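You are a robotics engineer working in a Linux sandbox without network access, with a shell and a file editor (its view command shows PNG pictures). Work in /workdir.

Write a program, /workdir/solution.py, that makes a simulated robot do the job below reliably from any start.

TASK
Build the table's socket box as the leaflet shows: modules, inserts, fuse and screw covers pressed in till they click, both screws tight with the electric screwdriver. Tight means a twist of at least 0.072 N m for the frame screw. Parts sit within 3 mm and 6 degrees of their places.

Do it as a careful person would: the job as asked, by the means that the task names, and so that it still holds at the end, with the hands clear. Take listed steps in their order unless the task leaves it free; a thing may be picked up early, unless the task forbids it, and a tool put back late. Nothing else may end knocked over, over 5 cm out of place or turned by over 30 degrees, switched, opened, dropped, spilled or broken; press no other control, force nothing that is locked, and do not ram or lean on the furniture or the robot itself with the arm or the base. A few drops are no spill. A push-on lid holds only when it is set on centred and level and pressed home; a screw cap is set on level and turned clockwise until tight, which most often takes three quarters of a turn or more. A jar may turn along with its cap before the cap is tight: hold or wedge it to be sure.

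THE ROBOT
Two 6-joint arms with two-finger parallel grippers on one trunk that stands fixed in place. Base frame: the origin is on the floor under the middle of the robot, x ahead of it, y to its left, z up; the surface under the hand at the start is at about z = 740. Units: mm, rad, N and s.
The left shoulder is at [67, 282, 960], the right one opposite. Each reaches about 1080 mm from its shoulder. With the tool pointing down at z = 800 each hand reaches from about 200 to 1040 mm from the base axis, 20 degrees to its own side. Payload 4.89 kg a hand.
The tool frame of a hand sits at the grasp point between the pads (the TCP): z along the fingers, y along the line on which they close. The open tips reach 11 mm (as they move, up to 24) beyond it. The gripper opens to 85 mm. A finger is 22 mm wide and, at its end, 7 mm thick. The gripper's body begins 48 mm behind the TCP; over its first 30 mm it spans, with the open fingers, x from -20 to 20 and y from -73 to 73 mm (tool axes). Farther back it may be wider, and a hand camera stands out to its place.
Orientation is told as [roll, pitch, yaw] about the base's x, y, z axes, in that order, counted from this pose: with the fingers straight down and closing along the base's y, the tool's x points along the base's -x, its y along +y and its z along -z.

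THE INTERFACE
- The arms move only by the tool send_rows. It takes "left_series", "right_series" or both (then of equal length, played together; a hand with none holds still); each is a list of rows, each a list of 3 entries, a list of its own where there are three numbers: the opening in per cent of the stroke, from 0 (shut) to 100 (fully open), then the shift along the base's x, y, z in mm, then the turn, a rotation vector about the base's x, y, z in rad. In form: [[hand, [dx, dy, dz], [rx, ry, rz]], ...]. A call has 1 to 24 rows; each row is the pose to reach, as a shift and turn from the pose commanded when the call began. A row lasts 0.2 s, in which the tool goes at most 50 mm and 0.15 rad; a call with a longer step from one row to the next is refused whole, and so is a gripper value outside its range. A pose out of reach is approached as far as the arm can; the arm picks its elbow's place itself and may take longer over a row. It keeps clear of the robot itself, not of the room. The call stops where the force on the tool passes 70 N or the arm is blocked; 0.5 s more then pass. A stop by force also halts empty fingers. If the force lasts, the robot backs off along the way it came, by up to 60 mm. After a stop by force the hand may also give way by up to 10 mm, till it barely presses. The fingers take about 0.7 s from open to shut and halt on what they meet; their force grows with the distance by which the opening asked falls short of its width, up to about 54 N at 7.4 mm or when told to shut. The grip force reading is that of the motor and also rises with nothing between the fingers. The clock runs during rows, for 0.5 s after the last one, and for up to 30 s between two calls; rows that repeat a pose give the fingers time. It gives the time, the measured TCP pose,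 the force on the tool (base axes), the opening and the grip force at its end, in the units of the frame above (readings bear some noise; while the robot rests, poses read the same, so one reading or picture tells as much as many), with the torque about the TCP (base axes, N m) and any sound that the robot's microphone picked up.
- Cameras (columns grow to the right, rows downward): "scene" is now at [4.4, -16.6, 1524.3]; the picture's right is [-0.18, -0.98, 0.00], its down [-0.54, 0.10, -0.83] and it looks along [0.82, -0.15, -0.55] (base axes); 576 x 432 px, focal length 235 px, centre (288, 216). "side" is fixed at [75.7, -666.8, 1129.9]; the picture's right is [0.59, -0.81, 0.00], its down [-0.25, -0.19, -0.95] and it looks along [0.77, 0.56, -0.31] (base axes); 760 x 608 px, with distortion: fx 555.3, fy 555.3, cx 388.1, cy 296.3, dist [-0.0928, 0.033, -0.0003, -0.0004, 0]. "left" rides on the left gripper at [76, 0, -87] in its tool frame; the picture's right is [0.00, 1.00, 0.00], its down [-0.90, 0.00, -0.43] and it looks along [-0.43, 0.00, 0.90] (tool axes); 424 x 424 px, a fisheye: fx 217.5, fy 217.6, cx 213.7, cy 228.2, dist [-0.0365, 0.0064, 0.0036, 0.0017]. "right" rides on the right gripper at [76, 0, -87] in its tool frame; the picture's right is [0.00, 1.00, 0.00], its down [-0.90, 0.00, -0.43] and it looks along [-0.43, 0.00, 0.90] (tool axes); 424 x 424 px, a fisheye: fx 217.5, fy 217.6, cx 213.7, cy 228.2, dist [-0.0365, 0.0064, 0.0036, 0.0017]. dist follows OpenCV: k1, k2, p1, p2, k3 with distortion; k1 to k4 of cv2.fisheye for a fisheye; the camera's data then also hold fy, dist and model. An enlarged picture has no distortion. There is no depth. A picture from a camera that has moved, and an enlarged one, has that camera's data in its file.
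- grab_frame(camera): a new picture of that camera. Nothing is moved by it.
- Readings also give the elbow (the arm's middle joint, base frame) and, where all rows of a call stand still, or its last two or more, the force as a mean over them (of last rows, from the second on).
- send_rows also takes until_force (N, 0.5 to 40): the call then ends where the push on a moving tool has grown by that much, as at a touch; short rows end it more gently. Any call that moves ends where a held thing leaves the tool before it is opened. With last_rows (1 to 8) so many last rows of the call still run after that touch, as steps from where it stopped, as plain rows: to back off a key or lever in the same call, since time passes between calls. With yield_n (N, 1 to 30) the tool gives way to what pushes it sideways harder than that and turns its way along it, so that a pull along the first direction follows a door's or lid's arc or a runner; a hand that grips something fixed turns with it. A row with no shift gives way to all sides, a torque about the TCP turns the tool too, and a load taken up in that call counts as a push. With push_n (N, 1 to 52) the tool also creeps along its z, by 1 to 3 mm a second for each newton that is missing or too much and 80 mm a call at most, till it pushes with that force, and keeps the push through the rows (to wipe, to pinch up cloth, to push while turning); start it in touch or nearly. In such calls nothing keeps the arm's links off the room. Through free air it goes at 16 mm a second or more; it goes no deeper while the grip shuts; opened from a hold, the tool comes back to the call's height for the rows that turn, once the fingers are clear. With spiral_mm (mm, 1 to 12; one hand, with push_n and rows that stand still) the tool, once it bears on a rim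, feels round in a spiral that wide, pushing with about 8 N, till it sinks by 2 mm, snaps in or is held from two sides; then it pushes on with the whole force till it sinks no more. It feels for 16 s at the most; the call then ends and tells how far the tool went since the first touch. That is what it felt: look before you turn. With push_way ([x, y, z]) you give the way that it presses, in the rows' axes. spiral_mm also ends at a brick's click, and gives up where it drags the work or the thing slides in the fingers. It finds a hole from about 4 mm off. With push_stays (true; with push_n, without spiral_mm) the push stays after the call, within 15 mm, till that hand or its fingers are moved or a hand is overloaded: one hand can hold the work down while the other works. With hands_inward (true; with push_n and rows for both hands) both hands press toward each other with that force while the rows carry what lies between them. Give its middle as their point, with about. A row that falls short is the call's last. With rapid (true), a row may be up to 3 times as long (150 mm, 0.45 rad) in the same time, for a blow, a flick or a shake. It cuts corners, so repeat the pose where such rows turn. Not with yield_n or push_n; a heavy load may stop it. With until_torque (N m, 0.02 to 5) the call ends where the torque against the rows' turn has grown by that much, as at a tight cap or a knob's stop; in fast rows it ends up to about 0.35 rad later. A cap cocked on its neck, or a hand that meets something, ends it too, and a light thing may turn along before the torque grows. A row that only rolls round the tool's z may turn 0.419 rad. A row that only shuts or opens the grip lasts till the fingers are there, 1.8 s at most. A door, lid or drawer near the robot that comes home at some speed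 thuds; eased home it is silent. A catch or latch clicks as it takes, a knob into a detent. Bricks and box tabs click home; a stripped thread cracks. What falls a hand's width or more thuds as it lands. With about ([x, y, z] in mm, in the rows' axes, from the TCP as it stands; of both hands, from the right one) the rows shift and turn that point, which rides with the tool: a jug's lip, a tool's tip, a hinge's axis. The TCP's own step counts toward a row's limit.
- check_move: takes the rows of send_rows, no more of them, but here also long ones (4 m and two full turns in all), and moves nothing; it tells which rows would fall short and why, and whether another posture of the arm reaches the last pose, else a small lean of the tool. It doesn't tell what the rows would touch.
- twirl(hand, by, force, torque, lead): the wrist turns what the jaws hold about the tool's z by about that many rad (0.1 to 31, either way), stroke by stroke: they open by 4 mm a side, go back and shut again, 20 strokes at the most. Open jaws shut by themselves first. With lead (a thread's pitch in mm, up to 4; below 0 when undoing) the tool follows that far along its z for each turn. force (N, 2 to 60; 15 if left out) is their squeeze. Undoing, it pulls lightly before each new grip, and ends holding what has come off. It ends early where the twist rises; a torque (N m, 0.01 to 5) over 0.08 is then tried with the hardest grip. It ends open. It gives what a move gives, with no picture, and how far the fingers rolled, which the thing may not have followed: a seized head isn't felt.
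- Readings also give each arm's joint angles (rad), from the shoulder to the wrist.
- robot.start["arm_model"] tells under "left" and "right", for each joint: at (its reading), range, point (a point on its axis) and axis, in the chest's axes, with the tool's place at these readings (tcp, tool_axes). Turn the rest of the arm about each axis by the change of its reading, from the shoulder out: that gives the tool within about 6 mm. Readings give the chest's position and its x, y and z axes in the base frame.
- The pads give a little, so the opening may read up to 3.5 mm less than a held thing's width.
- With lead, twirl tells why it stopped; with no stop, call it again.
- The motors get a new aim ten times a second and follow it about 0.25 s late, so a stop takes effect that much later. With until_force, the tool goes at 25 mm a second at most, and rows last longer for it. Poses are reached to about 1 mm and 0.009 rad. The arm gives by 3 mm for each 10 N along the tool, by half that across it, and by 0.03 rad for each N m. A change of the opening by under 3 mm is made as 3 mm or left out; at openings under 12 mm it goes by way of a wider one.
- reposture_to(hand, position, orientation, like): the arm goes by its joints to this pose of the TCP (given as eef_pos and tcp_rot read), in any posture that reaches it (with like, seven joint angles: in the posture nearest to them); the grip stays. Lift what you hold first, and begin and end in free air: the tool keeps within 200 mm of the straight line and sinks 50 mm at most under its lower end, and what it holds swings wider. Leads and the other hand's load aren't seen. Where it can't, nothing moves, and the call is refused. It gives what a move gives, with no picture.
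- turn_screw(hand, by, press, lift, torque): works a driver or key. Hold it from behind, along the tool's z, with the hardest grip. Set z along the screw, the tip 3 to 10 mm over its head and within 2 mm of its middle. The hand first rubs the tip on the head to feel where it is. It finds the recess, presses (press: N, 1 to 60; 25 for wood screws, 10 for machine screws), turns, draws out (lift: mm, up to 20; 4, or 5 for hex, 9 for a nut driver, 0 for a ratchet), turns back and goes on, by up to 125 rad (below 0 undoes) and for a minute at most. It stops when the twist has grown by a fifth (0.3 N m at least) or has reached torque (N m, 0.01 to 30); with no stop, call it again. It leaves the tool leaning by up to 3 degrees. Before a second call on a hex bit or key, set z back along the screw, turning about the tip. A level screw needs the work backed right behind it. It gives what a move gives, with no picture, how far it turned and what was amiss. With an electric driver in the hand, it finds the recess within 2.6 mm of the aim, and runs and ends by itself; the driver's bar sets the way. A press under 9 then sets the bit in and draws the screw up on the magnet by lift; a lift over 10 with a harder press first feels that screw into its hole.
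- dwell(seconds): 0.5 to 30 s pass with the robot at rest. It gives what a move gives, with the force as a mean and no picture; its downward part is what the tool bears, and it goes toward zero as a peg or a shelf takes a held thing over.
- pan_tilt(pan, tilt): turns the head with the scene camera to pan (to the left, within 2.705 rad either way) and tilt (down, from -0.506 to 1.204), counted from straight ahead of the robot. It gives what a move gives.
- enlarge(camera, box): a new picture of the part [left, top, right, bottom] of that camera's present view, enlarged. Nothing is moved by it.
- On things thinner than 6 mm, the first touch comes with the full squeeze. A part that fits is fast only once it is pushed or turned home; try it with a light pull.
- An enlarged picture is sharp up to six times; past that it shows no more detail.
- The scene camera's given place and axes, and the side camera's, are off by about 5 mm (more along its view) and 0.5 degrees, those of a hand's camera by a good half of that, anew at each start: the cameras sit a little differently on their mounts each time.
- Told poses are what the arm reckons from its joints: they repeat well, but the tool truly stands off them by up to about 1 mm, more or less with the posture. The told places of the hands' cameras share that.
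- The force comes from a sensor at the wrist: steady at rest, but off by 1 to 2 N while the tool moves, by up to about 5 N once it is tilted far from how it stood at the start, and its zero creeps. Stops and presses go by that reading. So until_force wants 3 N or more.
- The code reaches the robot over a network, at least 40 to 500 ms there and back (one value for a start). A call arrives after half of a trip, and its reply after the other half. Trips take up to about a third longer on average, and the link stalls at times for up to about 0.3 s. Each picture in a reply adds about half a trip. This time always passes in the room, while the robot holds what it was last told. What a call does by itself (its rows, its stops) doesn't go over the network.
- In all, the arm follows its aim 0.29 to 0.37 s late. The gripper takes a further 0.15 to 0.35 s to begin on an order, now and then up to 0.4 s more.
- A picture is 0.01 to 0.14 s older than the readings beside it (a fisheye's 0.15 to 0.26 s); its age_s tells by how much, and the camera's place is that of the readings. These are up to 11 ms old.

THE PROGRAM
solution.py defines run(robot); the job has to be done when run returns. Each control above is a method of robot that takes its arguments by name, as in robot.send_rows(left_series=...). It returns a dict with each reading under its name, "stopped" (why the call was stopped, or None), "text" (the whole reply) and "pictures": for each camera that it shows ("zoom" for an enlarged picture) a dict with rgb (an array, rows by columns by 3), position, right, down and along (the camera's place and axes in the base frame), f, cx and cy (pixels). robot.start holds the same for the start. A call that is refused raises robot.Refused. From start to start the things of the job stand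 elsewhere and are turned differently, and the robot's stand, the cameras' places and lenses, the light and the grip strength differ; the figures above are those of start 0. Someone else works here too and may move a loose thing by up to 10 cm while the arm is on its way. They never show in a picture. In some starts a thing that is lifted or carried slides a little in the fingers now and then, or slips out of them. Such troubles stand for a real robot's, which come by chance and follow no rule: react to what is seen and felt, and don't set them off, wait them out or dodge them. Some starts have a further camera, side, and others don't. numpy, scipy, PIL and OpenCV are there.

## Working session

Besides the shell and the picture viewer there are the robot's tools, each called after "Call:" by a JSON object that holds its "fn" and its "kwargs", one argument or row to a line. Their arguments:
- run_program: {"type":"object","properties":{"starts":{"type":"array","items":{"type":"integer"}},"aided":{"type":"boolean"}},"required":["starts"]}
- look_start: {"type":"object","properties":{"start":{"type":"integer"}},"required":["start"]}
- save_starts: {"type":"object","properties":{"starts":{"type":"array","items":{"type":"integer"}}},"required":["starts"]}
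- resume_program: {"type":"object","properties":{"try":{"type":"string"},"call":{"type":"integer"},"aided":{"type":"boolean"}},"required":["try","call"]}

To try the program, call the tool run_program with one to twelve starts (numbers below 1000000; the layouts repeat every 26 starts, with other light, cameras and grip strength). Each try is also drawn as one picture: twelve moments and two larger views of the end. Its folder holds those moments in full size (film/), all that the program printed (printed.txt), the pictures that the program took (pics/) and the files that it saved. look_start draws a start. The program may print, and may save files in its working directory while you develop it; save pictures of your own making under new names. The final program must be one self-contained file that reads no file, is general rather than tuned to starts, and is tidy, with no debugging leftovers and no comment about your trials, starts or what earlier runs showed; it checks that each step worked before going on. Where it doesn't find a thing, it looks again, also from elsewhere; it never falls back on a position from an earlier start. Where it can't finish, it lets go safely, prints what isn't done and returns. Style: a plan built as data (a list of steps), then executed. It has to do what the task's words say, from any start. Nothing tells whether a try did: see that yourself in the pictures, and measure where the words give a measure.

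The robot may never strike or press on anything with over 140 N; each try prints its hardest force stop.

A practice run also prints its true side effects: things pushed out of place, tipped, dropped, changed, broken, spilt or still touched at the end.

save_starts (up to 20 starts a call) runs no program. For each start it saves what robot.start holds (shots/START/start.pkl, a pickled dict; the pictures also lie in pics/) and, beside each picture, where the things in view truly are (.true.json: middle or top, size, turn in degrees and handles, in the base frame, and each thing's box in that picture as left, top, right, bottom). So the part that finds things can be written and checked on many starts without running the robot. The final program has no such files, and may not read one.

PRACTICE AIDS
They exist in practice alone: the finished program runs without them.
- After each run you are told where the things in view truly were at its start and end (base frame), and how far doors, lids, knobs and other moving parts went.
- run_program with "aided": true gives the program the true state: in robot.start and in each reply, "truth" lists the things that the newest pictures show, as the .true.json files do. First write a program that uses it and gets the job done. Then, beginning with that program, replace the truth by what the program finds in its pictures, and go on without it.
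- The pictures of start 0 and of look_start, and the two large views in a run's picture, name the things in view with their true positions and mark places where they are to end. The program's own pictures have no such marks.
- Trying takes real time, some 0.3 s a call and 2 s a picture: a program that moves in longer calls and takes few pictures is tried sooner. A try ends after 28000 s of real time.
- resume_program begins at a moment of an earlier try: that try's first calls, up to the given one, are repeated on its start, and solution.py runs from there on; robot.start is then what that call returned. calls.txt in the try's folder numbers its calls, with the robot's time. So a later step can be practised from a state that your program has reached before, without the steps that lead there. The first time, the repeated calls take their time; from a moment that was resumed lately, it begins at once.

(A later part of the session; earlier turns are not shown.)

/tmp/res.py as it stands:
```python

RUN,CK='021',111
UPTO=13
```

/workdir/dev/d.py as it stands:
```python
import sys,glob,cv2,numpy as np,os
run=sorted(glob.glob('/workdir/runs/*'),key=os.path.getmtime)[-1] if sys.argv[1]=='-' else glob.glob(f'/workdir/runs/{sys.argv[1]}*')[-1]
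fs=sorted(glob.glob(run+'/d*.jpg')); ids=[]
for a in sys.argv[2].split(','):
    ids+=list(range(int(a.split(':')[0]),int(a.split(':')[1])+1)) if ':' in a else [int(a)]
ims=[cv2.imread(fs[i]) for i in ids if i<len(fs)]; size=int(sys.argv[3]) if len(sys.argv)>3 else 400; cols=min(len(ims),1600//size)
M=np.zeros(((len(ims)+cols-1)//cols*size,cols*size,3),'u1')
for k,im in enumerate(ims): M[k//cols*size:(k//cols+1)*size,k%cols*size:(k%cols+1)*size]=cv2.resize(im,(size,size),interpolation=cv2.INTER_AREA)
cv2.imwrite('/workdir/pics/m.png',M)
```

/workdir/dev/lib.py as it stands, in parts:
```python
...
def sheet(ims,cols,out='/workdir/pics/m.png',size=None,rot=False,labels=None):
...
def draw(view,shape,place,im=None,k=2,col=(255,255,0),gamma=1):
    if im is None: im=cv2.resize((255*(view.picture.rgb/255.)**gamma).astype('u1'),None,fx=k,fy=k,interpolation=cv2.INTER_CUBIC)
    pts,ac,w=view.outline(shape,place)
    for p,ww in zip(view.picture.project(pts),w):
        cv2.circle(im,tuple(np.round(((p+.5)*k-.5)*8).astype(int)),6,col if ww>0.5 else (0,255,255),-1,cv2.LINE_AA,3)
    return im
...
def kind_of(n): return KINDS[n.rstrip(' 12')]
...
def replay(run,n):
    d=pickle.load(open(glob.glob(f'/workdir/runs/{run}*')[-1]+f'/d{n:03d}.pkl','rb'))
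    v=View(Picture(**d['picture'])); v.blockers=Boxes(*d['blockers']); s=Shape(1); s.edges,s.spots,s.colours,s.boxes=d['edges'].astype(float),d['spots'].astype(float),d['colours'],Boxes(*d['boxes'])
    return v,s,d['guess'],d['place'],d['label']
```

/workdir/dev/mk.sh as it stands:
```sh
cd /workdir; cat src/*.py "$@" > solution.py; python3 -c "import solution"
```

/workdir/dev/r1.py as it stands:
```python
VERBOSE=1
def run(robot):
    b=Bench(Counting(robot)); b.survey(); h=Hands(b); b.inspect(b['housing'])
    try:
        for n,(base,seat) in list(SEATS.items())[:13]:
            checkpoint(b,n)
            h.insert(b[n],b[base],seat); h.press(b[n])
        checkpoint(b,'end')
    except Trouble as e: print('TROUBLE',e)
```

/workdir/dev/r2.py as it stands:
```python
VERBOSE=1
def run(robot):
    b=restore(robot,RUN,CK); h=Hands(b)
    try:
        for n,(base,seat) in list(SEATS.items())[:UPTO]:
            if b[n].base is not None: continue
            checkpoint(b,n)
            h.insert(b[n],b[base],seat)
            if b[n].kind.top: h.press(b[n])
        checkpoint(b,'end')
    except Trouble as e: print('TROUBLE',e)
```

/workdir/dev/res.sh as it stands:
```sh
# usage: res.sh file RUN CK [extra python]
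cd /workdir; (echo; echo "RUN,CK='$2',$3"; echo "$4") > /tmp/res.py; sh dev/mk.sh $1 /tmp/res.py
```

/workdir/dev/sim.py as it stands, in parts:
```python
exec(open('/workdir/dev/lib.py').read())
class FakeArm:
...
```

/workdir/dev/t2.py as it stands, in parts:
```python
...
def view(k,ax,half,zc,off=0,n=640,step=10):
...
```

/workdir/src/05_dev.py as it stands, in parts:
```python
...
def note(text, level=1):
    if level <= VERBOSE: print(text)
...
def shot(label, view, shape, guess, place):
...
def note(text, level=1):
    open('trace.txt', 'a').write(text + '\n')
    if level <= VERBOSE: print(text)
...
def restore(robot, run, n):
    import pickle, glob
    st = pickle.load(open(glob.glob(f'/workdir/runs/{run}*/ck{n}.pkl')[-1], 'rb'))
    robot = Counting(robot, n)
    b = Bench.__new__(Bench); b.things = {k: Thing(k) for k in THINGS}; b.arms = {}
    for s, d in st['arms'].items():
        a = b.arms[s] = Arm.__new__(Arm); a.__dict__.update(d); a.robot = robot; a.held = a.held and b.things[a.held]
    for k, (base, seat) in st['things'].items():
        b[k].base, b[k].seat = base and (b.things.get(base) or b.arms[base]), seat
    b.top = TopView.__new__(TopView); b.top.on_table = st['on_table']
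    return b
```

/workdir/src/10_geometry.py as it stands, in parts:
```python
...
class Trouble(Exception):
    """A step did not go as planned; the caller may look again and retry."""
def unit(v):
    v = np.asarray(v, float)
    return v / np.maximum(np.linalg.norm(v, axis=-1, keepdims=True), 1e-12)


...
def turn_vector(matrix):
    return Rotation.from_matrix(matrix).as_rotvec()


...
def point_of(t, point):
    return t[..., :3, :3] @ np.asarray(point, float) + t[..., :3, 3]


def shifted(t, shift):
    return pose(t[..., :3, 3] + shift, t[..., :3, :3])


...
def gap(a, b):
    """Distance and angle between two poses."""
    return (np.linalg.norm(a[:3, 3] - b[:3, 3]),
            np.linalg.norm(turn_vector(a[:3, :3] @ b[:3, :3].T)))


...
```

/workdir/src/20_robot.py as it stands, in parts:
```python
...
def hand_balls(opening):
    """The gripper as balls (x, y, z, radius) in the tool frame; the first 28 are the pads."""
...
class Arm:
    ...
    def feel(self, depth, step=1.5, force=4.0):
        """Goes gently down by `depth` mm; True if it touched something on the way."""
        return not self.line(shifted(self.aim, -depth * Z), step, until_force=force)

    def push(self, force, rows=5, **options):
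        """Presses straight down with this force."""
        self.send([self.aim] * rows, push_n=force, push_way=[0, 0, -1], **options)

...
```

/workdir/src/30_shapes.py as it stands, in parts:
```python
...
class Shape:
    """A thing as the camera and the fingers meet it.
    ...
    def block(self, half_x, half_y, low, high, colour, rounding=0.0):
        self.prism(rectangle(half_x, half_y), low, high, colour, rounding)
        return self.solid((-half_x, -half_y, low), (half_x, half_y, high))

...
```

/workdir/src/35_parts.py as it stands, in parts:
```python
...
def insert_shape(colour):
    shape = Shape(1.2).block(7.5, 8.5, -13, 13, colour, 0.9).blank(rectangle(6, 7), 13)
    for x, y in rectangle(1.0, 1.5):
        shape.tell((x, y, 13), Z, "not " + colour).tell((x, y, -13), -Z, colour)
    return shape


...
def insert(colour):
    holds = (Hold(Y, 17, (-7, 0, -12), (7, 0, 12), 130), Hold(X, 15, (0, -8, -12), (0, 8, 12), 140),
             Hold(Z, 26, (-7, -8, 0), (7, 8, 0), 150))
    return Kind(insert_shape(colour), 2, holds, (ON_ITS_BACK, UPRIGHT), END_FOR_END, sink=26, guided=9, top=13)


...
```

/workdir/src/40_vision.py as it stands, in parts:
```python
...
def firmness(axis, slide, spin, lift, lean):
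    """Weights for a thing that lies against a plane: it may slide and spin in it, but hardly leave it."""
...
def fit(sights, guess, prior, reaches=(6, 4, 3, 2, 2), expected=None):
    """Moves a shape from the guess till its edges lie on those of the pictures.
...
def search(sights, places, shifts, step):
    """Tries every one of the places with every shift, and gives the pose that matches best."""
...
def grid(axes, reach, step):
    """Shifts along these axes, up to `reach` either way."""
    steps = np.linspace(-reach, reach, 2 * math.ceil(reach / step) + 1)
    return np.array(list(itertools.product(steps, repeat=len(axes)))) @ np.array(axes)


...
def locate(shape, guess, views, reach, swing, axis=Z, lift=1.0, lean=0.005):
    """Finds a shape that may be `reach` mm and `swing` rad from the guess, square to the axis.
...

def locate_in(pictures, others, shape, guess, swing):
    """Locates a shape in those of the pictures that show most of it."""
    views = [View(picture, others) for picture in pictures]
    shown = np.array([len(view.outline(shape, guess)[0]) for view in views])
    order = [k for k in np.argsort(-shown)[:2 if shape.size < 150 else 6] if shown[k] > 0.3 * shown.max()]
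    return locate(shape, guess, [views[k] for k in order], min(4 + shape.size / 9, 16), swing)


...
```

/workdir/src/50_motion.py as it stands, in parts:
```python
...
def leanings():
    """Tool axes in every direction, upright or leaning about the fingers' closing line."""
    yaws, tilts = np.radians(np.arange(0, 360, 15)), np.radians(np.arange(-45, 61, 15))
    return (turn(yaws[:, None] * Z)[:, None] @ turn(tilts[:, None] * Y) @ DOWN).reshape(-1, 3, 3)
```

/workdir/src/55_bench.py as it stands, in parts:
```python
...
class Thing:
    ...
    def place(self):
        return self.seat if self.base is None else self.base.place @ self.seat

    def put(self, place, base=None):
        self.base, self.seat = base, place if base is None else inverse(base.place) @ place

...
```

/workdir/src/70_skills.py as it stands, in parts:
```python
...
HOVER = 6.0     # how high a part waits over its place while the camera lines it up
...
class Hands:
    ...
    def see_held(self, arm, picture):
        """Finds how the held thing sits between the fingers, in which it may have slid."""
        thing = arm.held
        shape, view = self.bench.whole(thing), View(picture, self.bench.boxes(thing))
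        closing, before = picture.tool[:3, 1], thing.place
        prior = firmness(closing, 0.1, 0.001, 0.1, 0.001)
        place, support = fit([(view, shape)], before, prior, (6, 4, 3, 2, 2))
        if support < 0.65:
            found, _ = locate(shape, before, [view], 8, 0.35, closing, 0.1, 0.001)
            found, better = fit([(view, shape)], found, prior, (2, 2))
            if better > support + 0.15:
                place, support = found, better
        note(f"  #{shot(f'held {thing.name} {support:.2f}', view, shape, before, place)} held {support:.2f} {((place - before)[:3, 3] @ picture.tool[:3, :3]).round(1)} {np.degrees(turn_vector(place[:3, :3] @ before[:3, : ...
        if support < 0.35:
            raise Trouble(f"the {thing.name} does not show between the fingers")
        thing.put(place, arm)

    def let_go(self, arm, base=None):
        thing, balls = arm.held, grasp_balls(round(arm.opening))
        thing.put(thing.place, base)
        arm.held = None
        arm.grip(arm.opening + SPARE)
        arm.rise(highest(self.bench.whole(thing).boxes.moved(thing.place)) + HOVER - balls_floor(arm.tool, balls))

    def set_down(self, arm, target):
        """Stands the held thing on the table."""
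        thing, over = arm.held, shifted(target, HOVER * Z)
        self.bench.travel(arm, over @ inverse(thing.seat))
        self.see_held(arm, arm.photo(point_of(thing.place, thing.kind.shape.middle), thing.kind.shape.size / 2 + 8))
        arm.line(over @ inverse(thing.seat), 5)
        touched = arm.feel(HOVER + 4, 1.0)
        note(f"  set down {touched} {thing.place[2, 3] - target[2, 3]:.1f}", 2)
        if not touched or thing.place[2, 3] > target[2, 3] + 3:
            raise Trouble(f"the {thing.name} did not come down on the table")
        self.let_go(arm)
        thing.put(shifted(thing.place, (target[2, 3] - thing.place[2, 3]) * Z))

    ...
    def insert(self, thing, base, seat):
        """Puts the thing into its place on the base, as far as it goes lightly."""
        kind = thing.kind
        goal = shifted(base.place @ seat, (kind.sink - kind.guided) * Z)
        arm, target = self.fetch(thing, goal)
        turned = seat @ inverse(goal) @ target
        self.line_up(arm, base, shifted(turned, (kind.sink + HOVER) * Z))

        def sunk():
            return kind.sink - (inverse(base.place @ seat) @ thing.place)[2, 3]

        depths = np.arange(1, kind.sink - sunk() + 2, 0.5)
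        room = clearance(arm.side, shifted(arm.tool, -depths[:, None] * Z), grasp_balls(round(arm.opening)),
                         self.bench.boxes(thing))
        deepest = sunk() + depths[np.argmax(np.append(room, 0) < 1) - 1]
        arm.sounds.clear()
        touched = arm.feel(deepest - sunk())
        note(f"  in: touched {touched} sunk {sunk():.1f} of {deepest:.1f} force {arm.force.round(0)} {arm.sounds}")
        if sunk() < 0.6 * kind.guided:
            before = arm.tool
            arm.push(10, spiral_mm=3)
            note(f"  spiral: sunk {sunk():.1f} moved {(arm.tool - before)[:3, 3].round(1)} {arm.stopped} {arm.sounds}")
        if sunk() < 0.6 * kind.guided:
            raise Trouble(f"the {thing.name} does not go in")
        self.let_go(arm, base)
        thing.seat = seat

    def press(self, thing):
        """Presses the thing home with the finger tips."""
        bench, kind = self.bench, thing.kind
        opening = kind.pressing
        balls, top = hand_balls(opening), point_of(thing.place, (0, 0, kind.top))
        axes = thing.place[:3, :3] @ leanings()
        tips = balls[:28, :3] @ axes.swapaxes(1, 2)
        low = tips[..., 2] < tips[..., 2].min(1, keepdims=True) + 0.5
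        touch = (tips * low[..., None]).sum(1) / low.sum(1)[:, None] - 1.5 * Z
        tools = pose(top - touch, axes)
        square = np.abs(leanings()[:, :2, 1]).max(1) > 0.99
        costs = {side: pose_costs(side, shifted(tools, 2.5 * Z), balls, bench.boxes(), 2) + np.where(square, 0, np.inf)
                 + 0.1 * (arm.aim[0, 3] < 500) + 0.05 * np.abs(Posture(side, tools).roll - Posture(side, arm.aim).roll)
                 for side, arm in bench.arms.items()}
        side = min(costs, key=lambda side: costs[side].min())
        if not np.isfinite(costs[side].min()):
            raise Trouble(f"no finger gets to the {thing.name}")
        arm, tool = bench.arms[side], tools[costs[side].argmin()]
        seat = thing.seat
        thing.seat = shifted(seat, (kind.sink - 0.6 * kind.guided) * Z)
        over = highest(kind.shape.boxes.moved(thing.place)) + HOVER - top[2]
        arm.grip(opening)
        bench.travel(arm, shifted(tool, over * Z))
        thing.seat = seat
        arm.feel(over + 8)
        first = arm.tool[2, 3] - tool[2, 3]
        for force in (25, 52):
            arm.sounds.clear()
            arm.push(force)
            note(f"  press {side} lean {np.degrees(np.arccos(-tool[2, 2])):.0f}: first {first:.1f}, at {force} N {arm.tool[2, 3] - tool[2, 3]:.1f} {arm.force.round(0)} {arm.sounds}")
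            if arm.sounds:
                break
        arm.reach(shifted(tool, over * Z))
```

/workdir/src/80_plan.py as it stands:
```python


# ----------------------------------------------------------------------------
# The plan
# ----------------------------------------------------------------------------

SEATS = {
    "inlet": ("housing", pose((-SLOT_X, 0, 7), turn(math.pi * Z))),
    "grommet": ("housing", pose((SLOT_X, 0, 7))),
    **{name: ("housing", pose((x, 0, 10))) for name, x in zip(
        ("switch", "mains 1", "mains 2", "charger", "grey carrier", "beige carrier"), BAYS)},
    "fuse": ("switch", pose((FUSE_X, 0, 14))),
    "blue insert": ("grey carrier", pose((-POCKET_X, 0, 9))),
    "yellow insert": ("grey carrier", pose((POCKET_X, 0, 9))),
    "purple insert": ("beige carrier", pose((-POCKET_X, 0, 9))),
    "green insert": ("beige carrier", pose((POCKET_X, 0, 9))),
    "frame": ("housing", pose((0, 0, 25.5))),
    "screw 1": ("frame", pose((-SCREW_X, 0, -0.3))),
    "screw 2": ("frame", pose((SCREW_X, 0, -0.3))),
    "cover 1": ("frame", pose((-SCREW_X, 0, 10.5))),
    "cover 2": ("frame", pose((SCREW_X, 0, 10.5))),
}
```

```bash
cd /workdir; sed -n '/^charger/,$p' runs/022_start6/trace.txt | cut -c1-200; python3 dev/d.py - 1,10,11,14,15 320
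```

```text
charger: l w45 0>0 c0.1
      l n1 d[0. 0. 0.] at [887.6 173.5 844.6] err [-0.23  0.06  0.06] [ 1. -2. -3.] F[-0.  0.  0.] w53.5   
      l n14 d[  0.5  62.8 -34.4] at [888.6 236.3 810.4] err [0.37 0.   0.28] [-0. -0.  0.] F[ 1.  0. -0.] w53.5   
  #11 confirm charger 0.91 [-0.2 -0.8  1.1]
      l n2 d[-0.3 -0.7  1. ] at [888.4 235.4 811.4] err [ 0.4  -0.16  0.23] [3. 1. 0.] F[ 1.  1. -0.] w53.5   
      l n15 d[  0.    0.  -19.6] at [888.7 235.3 792. ] err [ 0.63 -0.24  0.36] [2. 1. 0.] F[1. 0. 0.] w53.5 {'until_force': 4.0}  
  take: touched False short 0.4 floor 30.6 force [1. 0. 0.]
      l n1 d[0. 0. 0.] at [888.5 235.3 792.1] err [ 0.32 -0.2   0.4 ] [2. 3. 0.] F[1. 1. 0.] w44.9   
  take: width 44.9 force [1. 1. 0.] seat [0.4 0.1 0.5]
      l n3 d[ 0.  0. 10.] at [888.6 235.1 802. ] err [ 0.37 -0.36  0.23] [2. 2. 0.] F[ 1.  0. -1.] w44.9   
      l n18 d[ -94.3 -200.1   36.6] at [793.7  34.9 838.1] err [-0.3  -0.43 -0.3 ] [ 3. -2.  6.] F[ 1.  0. -1.] w44.9   
  #12 held 0.81 [ 0.4 -0.   0.3] 0.0
  #13 confirm housing 0.86 [0.3 0.1 0. ]
  line up [0.5  0.05 0.63] 0.007
      l n2 d[ 0.3 -0.2  0.4] at [793.7  34.9 839.1] err [-0.51 -0.14  0.37] [ 2. -1. -2.] F[ 1.  1. -1.] w44.9   
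      l n20 d[  0.   0. -30.] at [793.9  34.7 825.3] err [-0.23 -0.32 16.51] [ 2. -1. -1.] F[ 1. -0. -1.] w44.9 {'until_force': 4.0} stopped in row 11 (left hand): the force on the tool changed by as 
  in: touched True sunk 7.4 of 29.6 force [ 1. -0. -1.] []
      l n5 d[0. 0. 0.] at [790.6  34.3 818.6] err [-3.3 -0.4 -6.7] [ -2. -12.   1.] F[-2.  0.  0.] w44.9 {'push_n': 10, 'push_way': [0, 0, -1], 'spiral_mm': 3} stopped in row 5 (left hand): it sank an
  spiral: sunk 14.1 moved [-3.3 -0.4 -6.7] stopped in row 5 (left hand): it sank and bears again, or is held from two sides; the commanded pose is now the measured one []
      l n1 d[0. 0. 0.] at [791.5  34.4 818.5] err [ 0.9  0.1 -0.1] [-1. -9.  1.] F[ 1.  0. -0.] w52.8   
      l n3 d[ 0.   0.  19.9] at [791.5  34.6 838.6] err [0.45 0.25 0.12] [-0. -4.  1.] F[ 1.  0. -0.] w52.8   
      l n1 d[0. 0. 0.] at [791.5  34.6 838.5] err [ 0.3   0.17 -0.02] [-0. -3.  0.] F[ 1.  1. -0.] w0.0   
      l n2 d[2.8 0.9 6.3] at [794.5  35.5 844.7] err [ 0.44  0.17 -0.11] [-1. -4.  0.] F[ 1.  0. -1.] w0.0   
      l n20 d[  0.    0.  -29.3] at [794.7  35.4 834.1] err [ 0.55  0.04 18.57] [-1. -3.  0.] F[0. 0. 1.] w0.0 {'until_force': 4.0} stopped in row 10 (left hand): the force on the tool changed by as m
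      l n5 d[0. 0. 0.] at [795.5  35.2 827.5] err [ 0.8 -0.2 -6.6] [-1. -5. -4.] F[-1.  3. 22.] w0.0 {'push_n': 25, 'push_way': [0, 0, -1]}  
  press left lean 0: first 17.9, at 25 N 11.3 [-1.  3. 22.] []
      l n5 d[0. 0. 0.] at [795.   34.9 815.3] err [ -0.5  -0.3 -12.2] [ 2. -4.  0.] F[-9.  6. 46.] w0.0 {'push_n': 52, 'push_way': [0, 0, -1]}  ['heard: snap']
  press left lean 0: first 17.9, at 52 N -0.9 [-9.  6. 46.] ['heard: snap']
      l n4 d[-0.9  0.4 29.5] at [793.9  35.6 819.5] err [ -0.16   0.27 -25.31] [-1. 12.  3.] F[0. 0. 0.] w0.0   
      l n4 d[ 0.2 -0.3 25.3] at [793.7  35.6 845.2] err [-0.36  0.27  0.39] [1. 2. 3.] F[ 1.  0. -0.] w0.0   
ck 181 grey carrier
      l n9 d[-39.5 203.5 -22.2] at [754.  239.  822.7] err [-0.42  0.04 -0.07] [ 1.  2. -3.] F[ 1.  0. -0.] w0.0   
  #14 inspect grey carrier 0.76 [ 0.4  1.4 -1. ]
grey carrier: l w45 0>0 c0.1
      l n1 d[0. 0. 0.] at [754.  238.7 822.6] err [-0.28 -0.27 -0.15] [ 1.  1. -2.] F[1. 0. 0.] w53.5   
      l n20 d[  1.9  70.4 -11.9] at [756.1 308.9 810.8] err [-0.   -0.38 -0.02] [3. 3. 4.] F[0. 0. 0.] w53.5   
      l n1 d[0.  0.1 0. ] at [756.  309.3 810.6] err [-0.1   0.02 -0.22] [3. 3. 4.] F[0. 1. 0.] w53.5   
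  #15 confirm grey carrier 0.82 [-0.1 -1.   0.7]
      l n2 d[-0.1 -0.9  0.7] at [756.  308.4 811.5] err [0.01 0.03 0.01] [-2.  2.  3.] F[ 0.  0. -0.] w53.5   
      l n15 d[  0.    0.  -19.6] at [756.  308.2 792.1] err [ 0.01 -0.17  0.25] [-2.  2.  2.] F[ 1.  0. -0.] w53.5 {'until_force': 4.0}  
  take: touched False short 0.3 floor 30.9 force [ 1.  0. -0.]
      l n1 d[0. 0. 0.] at [756.  308.2 792.2] err [ 0.   -0.14  0.31] [-1.  1.  2.] F[ 1.  0. -0.] w44.9   
  take: width 44.9 force [ 1.  0. -0.] seat [-0.2  0.2  0.4]
      l n3 d[ 0.  0. 10.] at [756.1 308.6 801.8] err [ 0.1   0.28 -0.14] [-1.  1.  2.] F[ 1.  1. -1.] w44.9   
      l n20 d[  34.1 -313.2   70. ] at [789.9  -5.  871.3] err [-0.19 -0.2  -0.62] [ 2.  3. -3.] F[ 1.  0. -0.] w44.9   
      l n4 d[  1.   -8.7 -33.3] at [791.2 -13.9 838.4] err [ 0.16 -0.37 -0.12] [ 0.  3. -2.] F[ 1.  1. -0.] w44.9   
  #16 held 0.73 [-0.1 -0.1  0.1] 0.0
  #17 confirm housing 0.92 [-2.9 -0.1 -0.4]
  line up [-3.89  0.48 -0.14] 0.014
      l n2 d[-3.8  0.2 -0.2] at [787.6 -13.6 838.3] err [ 0.31 -0.23  0.04] [ 2.  1. -1.] F[ 1.  1. -1.] w44.9   
  #18 held 0.76 [-0. -0.  0.] 0.0
  #19 confirm housing 0.92 [0.1 0.3 0.1]
  line up [-0.01  0.48  0.2 ] 0.004
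      l n2 d[0.3 0.4 0.2] at [787.6 -12.3 838. ] err [-0.02  0.73 -0.5 ] [-5. -2. -4.] F[ 1.  1. -1.] w44.9   
      l n20 d[  0.   0. -30.] at [787.4 -13.  829. ] err [-0.22 -0.09 20.58] [-4. -2. -3.] F[ 1.  0. -1.] w44.9 {'until_force': 4.0} stopped in row 9 (left hand): the force on the tool changed by as m
  in: touched True sunk 3.5 of 29.0 force [ 1.  0. -1.] []
      l n5 d[0. 0. 0.] at [787.1 -13.2 814.1] err [ -0.3  -0.2 -14.9] [-6. -3. -3.] F[0. 0. 0.] w44.9 {'push_n': 10, 'push_way': [0, 0, -1], 'spiral_mm': 3} stopped in row 5 (left hand): it sank and b
  spiral: sunk 18.4 moved [ -0.3  -0.2 -14.9] stopped in row 5 (left hand): it sank and bears again, or is held from two sides; the commanded pose is now the measured one []
      l n1 d[0. 0. 0.] at [787.1 -13.2 814.1] err [0. 0. 0.] [-0. -0.  0.] F[ 1.  0. -0.] w53.1   
      l n4 d[ 0.  0. 20.] at [787.1 -12.8 834.2] err [0.   0.4  0.06] [ 0.  2. -0.] F[ 1.  0. -1.] w53.1   
      l n1 d[0. 0. 0.] at [787.2 -12.8 834.2] err [0.1  0.27 0.04] [ 0.  1. -0.] F[ 1.  0. -1.] w0.0   
```

View /workdir/pics/m.png

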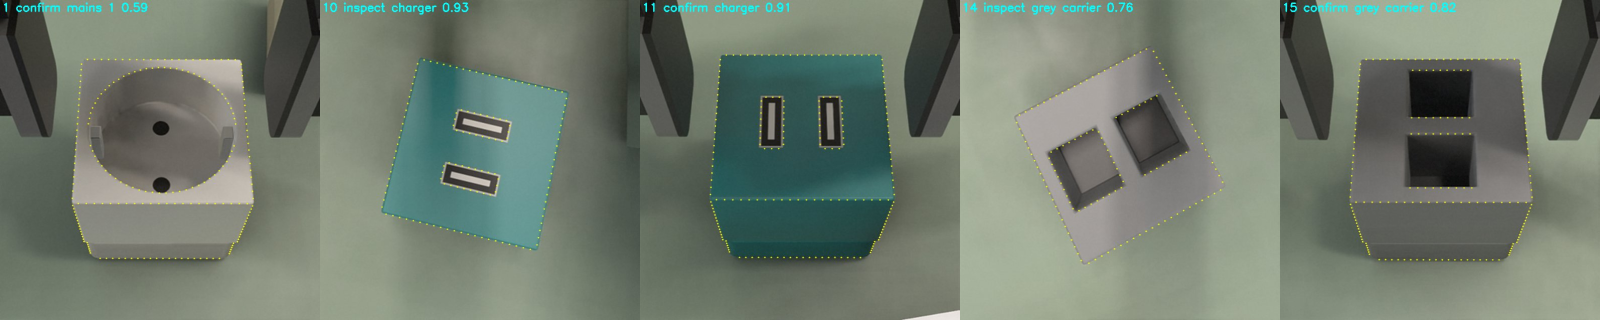

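```bash
cd /workdir && python3 - <<'E'
p='/workdir/src/70_skills.py'; s=open(p).read()
a=s.index("        if sunk() < 0.6 * kind.guided:\n            before"); b=s.index("        axes = thing.place[:3, :3] @ leanings()")
s=s[:a]+'''        for options in ({}, {"spiral_mm": 3}):
            if sunk() < 0.6 * kind.guided:
                before = arm.tool
                arm.push(8, **options)
                note(f"  push {options}: sunk {sunk():.1f} moved {(arm.tool - before)[:3, 3].round(1)} {(arm.stopped or '')[30:60]} {arm.sounds}")
        if sunk() < 0.6 * kind.guided:
            raise Trouble(f"the {thing.name} does not go in")
        root, standing = base.base or base, shifted(seat, (kind.sink - sunk()) * Z)
        root.put(shifted(root.place, (thing.place - base.place @ standing)[:3, 3] * (1, 1, 0)))
        self.let_go(arm, base)
        thing.seat = standing

    def press(self, thing, seat):
        """Presses the thing home with the finger tips."""
        bench, kind = self.bench, thing.kind
        opening, standing, thing.seat = kind.pressing, thing.seat, seat
        balls, top = hand_balls(opening), point_of(thing.place, (0, 0, kind.top))
'''+s[b:]
s=s.replace('''        seat = thing.seat
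        thing.seat = shifted(seat, (kind.sink - 0.6 * kind.guided) * Z)
''','''        thing.seat = standing
''')
open(p,'w').write(s)
for p in ('/workdir/dev/r1.py','/workdir/dev/r2.py'):
    s=open(p).read(); open(p,'w').write(s.replace("h.press(b[n])","h.press(b[n],seat)"))
E
sh dev/res.sh dev/r2.py 022 181 "UPTO=13"
```

```text
(no output)
```

Call:
{"fn": "resume_program", "kwargs": {
  "try": "runs/022_start6",
  "call": 181,
  "aided": true
}}

```text
start 6: the program ran to its end; ended at 735 s after 188 calls; force stops 1, the hardest at 70 N; side effects: tbox purple is still touched; picture: runs/023_start6/film.png
truly, at the start (base frame, mm): socket box housing middle [796.0, 59.0, 760.0], turned -94.0 degrees; power inlet middle [922.0, -59.0, 753.0], turned 177.0 degrees; cable grommet middle [709.0, -197.0, 753.0], turned -30.0 degrees; trim frame middle [710.0, 50.0, 745.0], turned -90.0 degrees; switch module middle [854.0, 348.0, 763.0], turned -163.0 degrees; mains module middle [669.0, 453.0, 762.0], turned 22.0 degrees; mains module middle [919.0, 504.0, 762.0], turned -17.0 degrees; charger module middle [888.0, 236.0, 762.0], turned 167.0 degrees; grey jack carrier middle [756.0, 309.0, 762.0], turned 27.0 degrees; beige jack carrier middle [751.0, 417.0, 762.0], turned -163.0 degrees; blue network insert middle [657.0, -360.0, 747.0], turned 164.0 degrees; yellow network insert middle [653.0, 29.0, 747.0], turned 171.0 degrees; purple video insert middle [746.0, -362.0, 747.0], turned 128.0 degrees; green audio insert middle [909.0, -5.0, 747.0], turned -148.0 degrees; fuse carrier middle [729.0, -267.0, 746.0], turned 6.0 degrees; frame screw middle [655.0, -110.0, 744.0], turned -58.0 degrees
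truly, at the end (base frame, mm): socket box housing middle [796.0, 59.0, 760.0], turned -94.0 degrees; power inlet middle [806.0, 232.0, 767.0], turned 87.0 degrees; cable grommet middle [785.0, -114.0, 767.0], turned -94.0 degrees; trim frame middle [710.0, 50.0, 745.0], turned -90.0 degrees; switch module middle [803.0, 181.0, 771.0], turned -93.0 degrees; mains module middle [800.0, 132.0, 770.0], turned -94.0 degrees; mains module middle [797.0, 84.0, 770.0], turned -94.0 degrees; charger module middle [794.0, 35.0, 770.0], turned 86.0 degrees; grey jack carrier middle [791.0, -14.0, 770.0], turned -94.0 degrees; beige jack carrier middle [788.0, -63.0, 770.0], turned 86.0 degrees; blue network insert middle [792.0, -4.0, 782.0], turned -95.0 degrees; yellow network insert middle [791.0, -25.0, 782.0], turned 86.0 degrees; purple video insert middle [734.0, -325.0, 753.0], turned -82.0 degrees; green audio insert middle [909.0, -5.0, 747.0], turned -148.0 degrees; fuse carrier middle [803.0, 170.0, 784.0], turned -169.0 degrees; frame screw middle [655.0, -110.0, 744.0], turned -58.0 degrees
grey carrier: l w45 0>0 c0.1
  in: touched True sunk 12.8 of 29.4 force [1. 0. 0.] []
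  press left lean 1: first 19.7, at 25 N 11.5 [-5.  1. 22.] []
  press left lean 1: first 19.7, at 52 N -0.4 [-1.  0.  2.] ['heard: snap']
beige carrier: l w45 0>-1 c0.1
  in: touched True sunk 12.6 of 33.6 force [1. 0. 0.] []
  press left lean 1: first 19.0, at 25 N 10.1 [-4.  3. 21.] []
  press left lean 1: first 19.0, at 52 N -0.8 [-12.   8.  49.] ['heard: snap']
fuse: l w12 60>-29 c2.4
  in: touched True sunk 8.3 of 10.4 force [2. 0. 0.] []
  press left lean 0: first 12.9, at 25 N 0.1 [-3.  2. 15.] ['heard: snap']
blue insert: r w17 60>-30 c2.9 via [ 702. -216.] z1
  #19 inspect blue insert 0.59 [-2.  -0.7  0.1]
blue insert: r w17 1>0 c0.2
  in: touched False sunk 15.5 of 15.5 force [-0.  0.  0.] []
  press right lean 0: first 4.2, at 25 N 2.4 [-7. -2. 24.] ['heard: snap']
yellow insert: r w17 -1>0 c4.2 via [638.   8.] z0
yellow insert: l w17 60>-30 c2.9 via [638.   8.] z1
yellow insert: l w17 1>0 c0.2
  in: touched False sunk 14.6 of 15.4 force [ 1.  1. -1.] []
  press left lean 1: first 4.1, at 25 N 2.6 [-6.  2. 23.] ['heard: snap']
purple insert: r w17 -30>60 c2.7 via [ 734. -328.] z1
TROUBLE the purple insert did not come down on the table
```

```bash
cd /workdir; sed -n '/^purple/,$p' runs/023_start6/trace.txt | cut -c1-200; grep -n "70\b.*N\|passed" runs/023_start6/trace.txt | cut -c1-260 | head -3; grep "#" runs/023_start6/trace.txt | sed -n '9,44p' | cut -c1-60 | paste - - 
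```

```text
purple insert: r w17 -30>60 c2.7 via [ 734. -328.] z1
      r n1 d[0. 0. 0.] at [ 459.7 -449.3 1049.3] err [-0.2   0.6  -0.56] [-0. -3. -2.] F[ 0.  0. -1.] w24.8   
      l n20 d[-249.6  749.5  230.1] at [ 471.6  413.8 1039.5] err [-0.34 -0.35 -0.46] [-6.  1.  1.] F[ 1.  0. -1.] w0.0   
      l n2 d[-11.9  35.9  10.2] at [ 460.1  450.7 1049.8] err [ 0.1  0.7 -0.2] [-2. -0.  2.] F[ 1.  0. -0.] w0.0   
      r n20 d[ 292.    77.5 -218.3] at [ 751.5 -371.3  831.2] err [-0.32  1.   -0.24] [-2.  6.  3.] F[-1. -0. -0.] w24.8   
      r n3 d[  2.    0.3 -44.6] at [ 753.4 -371.6  786.4] err [-0.35  0.19 -0.39] [ 1.  1. -2.] F[-1. -1.  0.] w24.8   
  #36 confirm purple insert 0.92 [ 0.8 -0.4 -0.4]
      r n2 d[ 1.  -0.4 -0.4] at [ 754.6 -371.4  785.7] err [-0.07  0.8  -0.63] [ 0. -3. -6.] F[-1. -1. -0.] w24.8   
      r n17 d[  0.   0. -23.] at [ 754.5 -372.3  766. ] err [-0.16 -0.23  2.79] [-0. -2. -4.] F[-1.  0.  1.] w24.8 {'until_force': 4.0} stopped in row 17 (right hand): the force on the tool changed by
  take: touched True short -2.6 floor 2.3 force [-1.  0.  1.]
      r n2 d[0.  0.  2.3] at [ 754.3 -372.3  767.9] err [-0.2   0.   -0.36] [ 1. -1. -1.] F[-1. -0. -0.] w24.8   
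      r n1 d[0. 0. 0.] at [ 754.3 -372.3  767.9] err [-0.1   0.   -0.18] [ 0. -0. -0.] F[-1. -0.  0.] w16.8   
  take: width 16.8 force [-1. -0.  0.] seat [-0.1 -0.2 -0.4]
      r n3 d[ 0.  0. 10.] at [ 754.3 -372.1  778. ] err [-0.07  0.2  -0.02] [ 0. -0. -0.] F[-1. -0. -0.] w16.8   
      r n20 d[-10.5  13.6  18.9] at [ 743.6 -358.7  797.1] err [-0.23 -0.05  0.18] [ 6. -1.  3.] F[-1. -1. -1.] w16.8   
      r n15 d[ -6.5   8.5 -25. ] at [ 737.3 -350.1  771.9] err [ 0.05  0.03 -0.02] [-1.  2.  5.] F[-2. -1. -1.] w16.8   
  #37 held 0.54 [-5.6 -0.1 -1. ] 0.7
      r n3 d[-0.5  3.8  4.6] at [ 737.2 -346.1  776.6] err [0.41 0.19 0.04] [ 3.  4. -3.] F[-2. -1. -1.] w16.8   
      r n11 d[  0.   0. -10.] at [ 737.2 -346.   767. ] err [0.35 0.26 0.44] [ 3.  3. -3.] F[-2. -1. -1.] w16.8 {'until_force': 4.0}  
  set down False -3.5
31:      l n5 d[0. 0. 0.] at [792.8 -14.3 815.6] err [  0.7   0.6 -11.9] [ 2.  6. -0.] F[-1.  0.  2.] w0.0 {'push_n': 52, 'push_way': [0, 0, -1]} stopped in row 5 (left hand): the force on the tool passed its limit at 70 N (the readings are from after the stop
  #8 held 0.81 [ 0.  0. -0.] 0.0	  #9 confirm housing 0.89 [ 0.1 -0.2  0.3]
  #10 inspect fuse 0.84 [ 0.5 -0.1 -0.2]	  #11 confirm fuse 0.78 [0.5 0.3 1.1]
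  #12 held 0.72 [ 0.1 -0.1  0. ] 0.0	  #13 confirm housing 0.83 [-0.6 -0.1 -0.9]
  #14 held 0.73 [ 0. -0. -0.] 0.0	  #15 confirm housing 0.82 [ 0.2 -0.1  0. ]
  #16 inspect blue insert 0.96 [ 0.1 -0.  -0.2]	  #17 confirm blue insert 0.91 [-0.   0.2 -0.3]
  #18 held 0.81 [-0.4 -0.  -0.1] -0.0	  #19 inspect blue insert 0.59 [-2.  -0.7  0.1]
  #20 confirm blue insert 0.61 [ 0.4  0.3 -0.4]	  #21 held 0.72 [ 0.1 -0.1  0.1] -0.0
  #22 confirm housing 0.93 [ 0.7 -0.8  0.6]	  #23 held 0.69 [ 0.   0.2 -0. ] -0.0
  #24 confirm housing 0.94 [-0.2  0.  -0. ]	  #25 inspect yellow insert 0.90 [ 0.7  0.2 -0.2]
  #26 confirm yellow insert 0.93 [-0.  -0.2  0.4]	  #27 held 0.83 [-0.2  0.  -0.1] -0.0
  #28 inspect yellow insert 0.96 [ 0.1  0.4 -1.6]	  #29 confirm yellow insert 0.91 [-0.3 -1.   0.8]
  #30 held 0.84 [-0.3 -0.6 -0.2] 0.0	  #31 inspect yellow insert 0.62 [-0.6  1.1 -0.1]
  #32 confirm yellow insert 0.87 [ 0.2 -0.3 -0.7]	  #33 held 0.75 [ 0.2 -0.1  0.1] -0.0
  #34 confirm housing 0.85 [-0.   0.8  0.4]	  #35 inspect purple insert 0.96 [ 0.1 -0.3 -0.2]
  #36 confirm purple insert 0.92 [ 0.8 -0.4 -0.4]	  #37 held 0.54 [-5.6 -0.1 -1. ] 0.7
```

```bash
cd /workdir && python3 dev/d.py - 11,12,13,17,18,19,20,21,22,36,37 320
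```

```text
(no output)
```

View /workdir/pics/m.png

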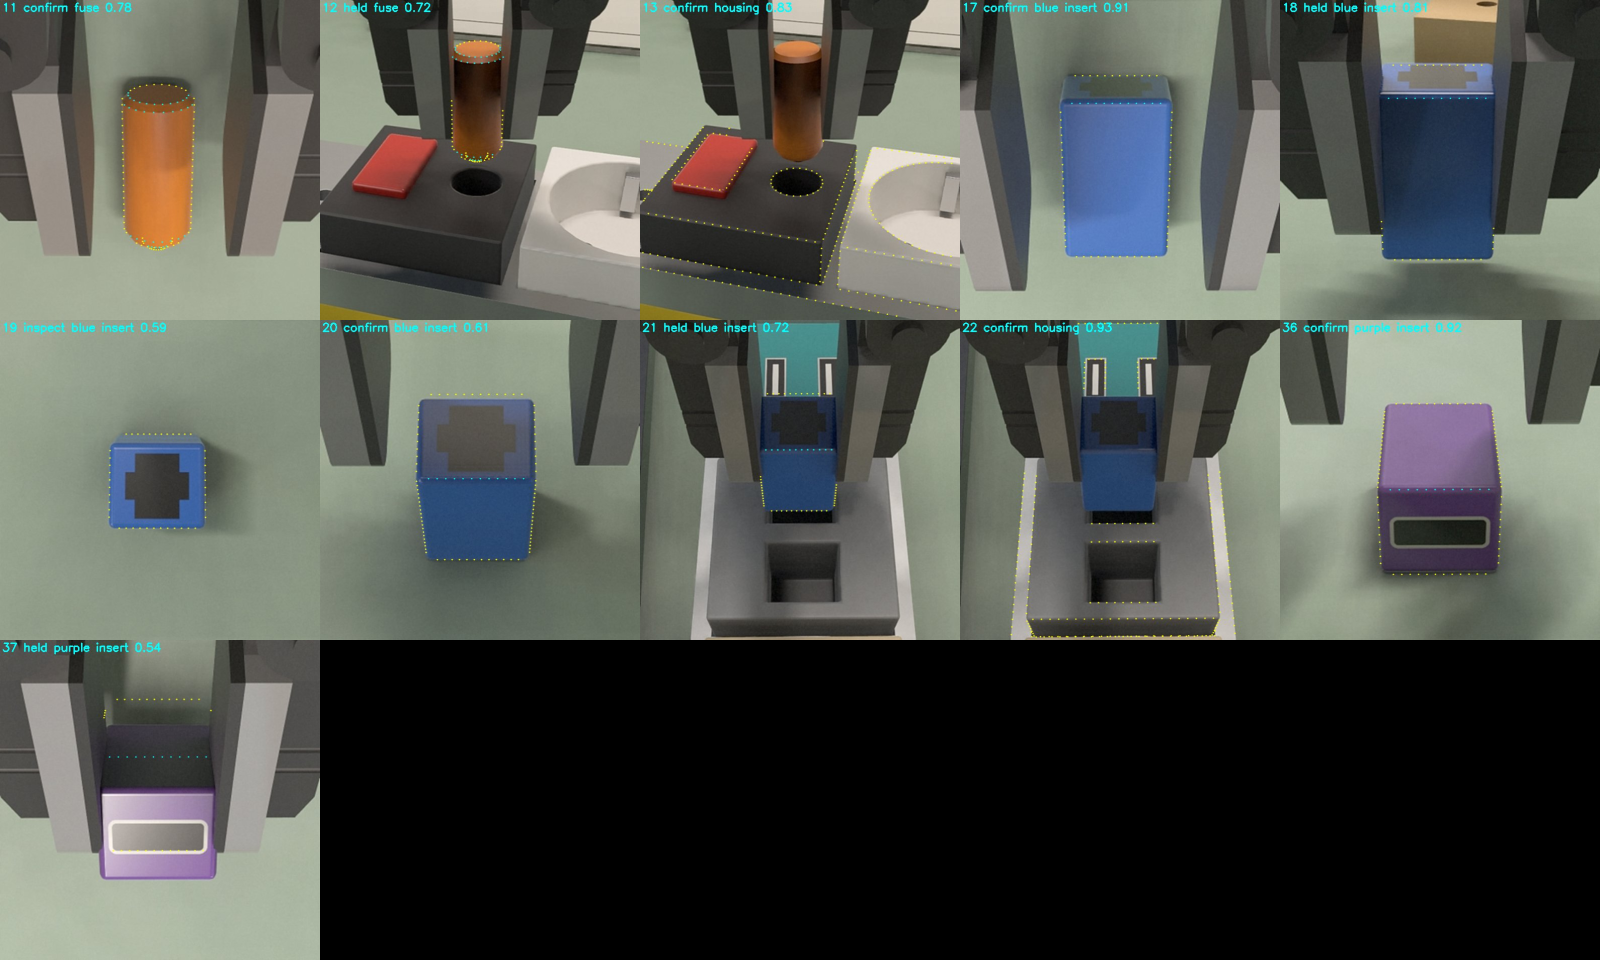

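```bash
cd /workdir && cat > dev/t18.py <<'E'
exec(open('/workdir/dev/lib.py').read())
from scipy.optimize import minimize
ids=[16,17,18,19,20,21,23,25,26,27,28,29,30,31,32,33,35,36,37]
D=[replay('023',n) for n in ids]
def shp(hx,hy,hz,r,c): return Shape(1.2).block(hx,hy,-hz,hz,c,r)
def total(p,show=False):
    out=[]
    for n,(v,s,g,pl,lab) in zip(ids,D):
        held=lab.startswith('held')
        prior=firmness(v.picture.tool[:3,1],0.1*10,0.01,0.1,0.001) if held else firmness(Z,3,0.1,1,0.005)
        q,sup=fit([(v,shp(*p,'blue'))],g if held else pl,prior,(6,4,3,2,2))
        out.append(sup)
    if show: print(np.round(p,2),np.round(out,2),np.mean(out).round(3))
    return -np.mean(out)
total([7.5,8.5,13,0.9],1)
for hz in (12.5,12.75,13):
  for r in (0.5,0.9,1.3): total([7.5,8.5,hz,r],1)
v,s,g,pl,lab=D[-1]
sheet([draw(v,s,g,k=1),draw(v,s,fit([(v,s)],g,firmness(v.picture.tool[:3,1],0.1,0.001,0.1,0.001))[0],k=1)],2,rot=True)
E
python3 dev/t18.py
```

```text
[ 7.5  8.5 13.   0.9] [0.93 0.88 0.77 0.87 0.79 0.88 0.77 0.86 0.89 0.86 0.93 0.88 0.78 0.96 0.81 0.91 0.92 0.9  0.51] 0.848
[ 7.5  8.5 12.5  0.5] [0.93 0.72 0.58 0.87 0.86 0.82 0.81 0.78 0.79 0.89 0.92 0.72 0.71 0.96 0.83 0.88 0.91 0.93 0.56] 0.814
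[ 7.5  8.5 12.5  0.9] [0.92 0.71 0.65 0.88 0.9  0.87 0.83 0.82 0.76 0.88 0.8  0.7  0.76 0.96 0.93 0.92 0.9  0.93 0.3 ] 0.811
[ 7.5  8.5 12.5  1.3] [0.79 0.78 0.65 0.87 0.91 0.91 0.84 0.83 0.72 0.84 0.8  0.79 0.75 0.96 0.93 0.94 0.86 0.93 0.27] 0.809
[ 7.5   8.5  12.75  0.5 ] [0.92 0.88 0.74 0.87 0.79 0.75 0.75 0.86 0.87 0.87 0.92 0.87 0.78 0.96 0.8  0.86 0.92 0.93 0.56] 0.838
[ 7.5   8.5  12.75  0.9 ] [0.94 0.84 0.8  0.88 0.89 0.87 0.79 0.85 0.88 0.89 0.93 0.86 0.79 0.96 0.93 0.91 0.92 0.93 0.51] 0.862
[ 7.5   8.5  12.75  1.3 ] [0.92 0.76 0.79 0.88 0.9  0.9  0.84 0.85 0.83 0.88 0.89 0.85 0.74 0.96 0.93 0.95 0.91 0.91 0.27] 0.842
[ 7.5  8.5 13.   0.5] [0.92 0.87 0.8  0.87 0.78 0.75 0.74 0.84 0.76 0.74 0.87 0.9  0.8  0.96 0.8  0.83 0.92 0.94 0.55] 0.824
[ 7.5  8.5 13.   0.9] [0.93 0.88 0.77 0.87 0.79 0.88 0.77 0.86 0.89 0.86 0.93 0.88 0.78 0.96 0.81 0.91 0.92 0.9  0.51] 0.848
[ 7.5  8.5 13.   1.3] [0.92 0.88 0.81 0.87 0.89 0.89 0.81 0.87 0.92 0.91 0.93 0.88 0.79 0.96 0.93 0.95 0.92 0.93 0.5 ] 0.871
```

View /workdir/pics/m.png

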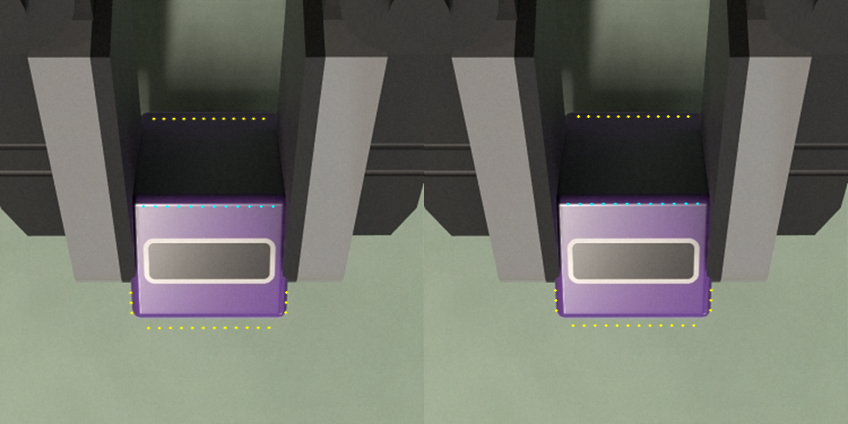

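```bash
cd /workdir && python3 - <<'E'
p='/workdir/src/70_skills.py'; s=open(p).read()
a=s.index("        prior = firmness(closing, 0.1, 0.001, 0.1, 0.001)"); b=s.index("        note(f\"  #{shot(f'held")
s=s[:a]+'''        place, support = locate_held(shape, before, view)
'''+s[b:]
s=s.replace("{np.degrees(turn_vector(place[:3, :3] @ before[:3, :3].T) @ closing):.1f}\", 2)","{np.degrees(turn_vector(place[:3, :3] @ before[:3, :3].T) @ closing):.1f} {true_of(arm, thing, place)}\", 1 + (support > 0.6 and gap(place, before)[0] < 1.5))")
s=s.replace("arm.feel(HOVER + 4, 1.0)","arm.feel(HOVER + 10, 1.0)").replace("target[2, 3] + 3:","target[2, 3] + 5:")
s=s.replace("        for force in (25, 52):\n            arm.sounds.clear()\n            arm.push(force)","        arm.sounds.clear()\n        for force in (20, 30, 40, 52):\n            arm.push(force)")
s=s.replace('''            note(f"  press {side} lean {np.degrees(np.arccos(-tool[2, 2])):.0f}: first {first:.1f}, at {force} N {arm.tool[2, 3] - tool[2, 3]:.1f} {arm.force.round(0)} {arm.sounds}")
            if arm.sounds:
                break
''','''            if arm.sounds:
                break
        note(f"  press {side} lean {np.degrees(np.arccos(-tool[2, 2])):.0f}: first {first:.1f}, at {force} N {arm.tool[2, 3] - tool[2, 3]:.1f} {arm.force.round(0)} {arm.sounds}")
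''')
open(p,'w').write(s)
p='/workdir/src/40_vision.py'; s=open(p).read()
s=s.replace('''def locate_in(pictures''','''def locate_held(shape, guess, view):
    """Finds a shape between the fingers, where it may have slid and swung; gives its pose and support."""
    sights, tool = [(view, shape)], view.picture.tool
    closing, snug = tool[:3, 1], firmness(tool[:3, 1], 0.1, 0.001, 0.1, 0.001)
    place, support = fit(sights, guess, snug)
    if support < 0.7:
        across = unit(np.cross(closing, guess[:3, 3] - view.picture.eye))
        nearby = search(sights, [guess], grid([across], 2, 0.2), 0.2)
        place, support = max((place, support), fit(sights, nearby, snug, expected=guess), key=lambda pair: pair[1])
    if support < 0.7:
        slid, _ = locate(shape, guess, [view], 9, 0.35, closing, 0.1, 0.001)
        slid, better = fit(sights, slid, firmness(closing, 1, 0.02, 0.1, 0.001), (3, 2, 2), guess)
        if better > max(support + 0.15, 0.65):
            return slid, better
    return place, support


def locate_in(pictures''')
open(p,'w').write(s)
p='/workdir/src/35_parts.py'; s=open(p).read()
s=s.replace("-13, 13, colour, 0.9)","-13, 13, colour, 1.3)")
open(p,'w').write(s)
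p='/workdir/src/80_plan.py'; s=open(p).read()
s=s.replace("POCKET_X, 0, 9)","POCKET_X, 0, 12)")
open(p,'w').write(s)
p='/workdir/src/35_parts.py'; s=open(p).read()
s=s.replace("sink=26, guided=9, top=13)","sink=23, guided=9, top=13)")
open(p,'w').write(s)
E
cat >> src/05_dev.py <<'E'
def true_of(arm, thing, place):
    ts = arm.robot.last.get('truth') or []
    ts = [t for t in ts if 'centre' in t]
    if not ts: return ''
    t = min(ts, key=lambda t: np.linalg.norm(np.array(t['centre']) - place[:3, 3]))
    d = np.array(t['centre']) - place[:3, 3]
    return f"true-est {d.round(1)} tilt {t.get('tilt')}/{np.degrees(np.arccos(np.clip(place[2, 2], -1, 1))):.0f}" if np.linalg.norm(d) < 25 else ''
E
cat > dev/t19.py <<'E'
exec(open('/workdir/dev/lib.py').read())
import re
for run in sys.argv[1:]:
  for f in sorted(glob.glob(glob.glob(f'/workdir/runs/{run}*')[-1]+'/d*.pkl')):
    n=int(f[-7:-4]); v,s,g,pl,lab=replay(run,n)
    if not lab.startswith('held'): continue
    k=kind_of(lab[5:-5]).shape
    q,sup=locate_held(k,g,v); T=v.picture.tool
    print(run,n,lab,round(sup,2),((q-g)[:3,3]@T[:3,:3]).round(1),np.degrees(turn_vector(q[:3,:3]@g[:3,:3].T)@T[:3,1]).round(1))
E
python3 dev/t19.py 023; grep ^ck runs/023_start6/trace.txt
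```

```text
023 2 held grey carrier 0.71 0.71 [ 0. -0.  0.] 0.0
023 6 held beige carrier 0.78 0.77 [ 0.3 -0.   5.9] 0.0
023 8 held beige carrier 0.81 0.81 [ 0.  0. -0.] 0.0
023 12 held fuse 0.72 0.72 [ 0.1 -0.1  0. ] 0.0
023 14 held fuse 0.73 0.73 [ 0. -0. -0.] 0.0
023 18 held blue insert 0.81 0.78 [-0.2 -0.  -0.3] -0.0
023 21 held blue insert 0.72 0.79 [ 0.2 -0.1  0.2] 0.0
023 23 held blue insert 0.69 0.75 [0.1 0.  0.1] 0.0
023 27 held yellow insert 0.83 0.86 [-0.1  0.  -0.3] -0.0
023 30 held yellow insert 0.84 0.79 [-0.2 -0.6  0. ] -0.0
023 33 held yellow insert 0.75 0.94 [ 0.3 -0.1  0.2] 0.0
023 37 held purple insert 0.54 0.82 [-0.8 -0.  -0.5] 0.0
ck 181 grey carrier
ck 205 beige carrier
ck 231 fuse
ck 257 blue insert
ck 297 yellow insert
ck 351 purple insert
```

```bash
cd /workdir && cat >> dev/r2.py <<'E'
E
sed -i 's/    try:\r\?$/    for n,(base,seat) in SEATS.items():\n        if b[n].base is not None: b[n].seat=seat\n    try:/' dev/r2.py; sh dev/res.sh dev/r2.py 023 351 "UPTO=16"
```

```text
(no output)
```

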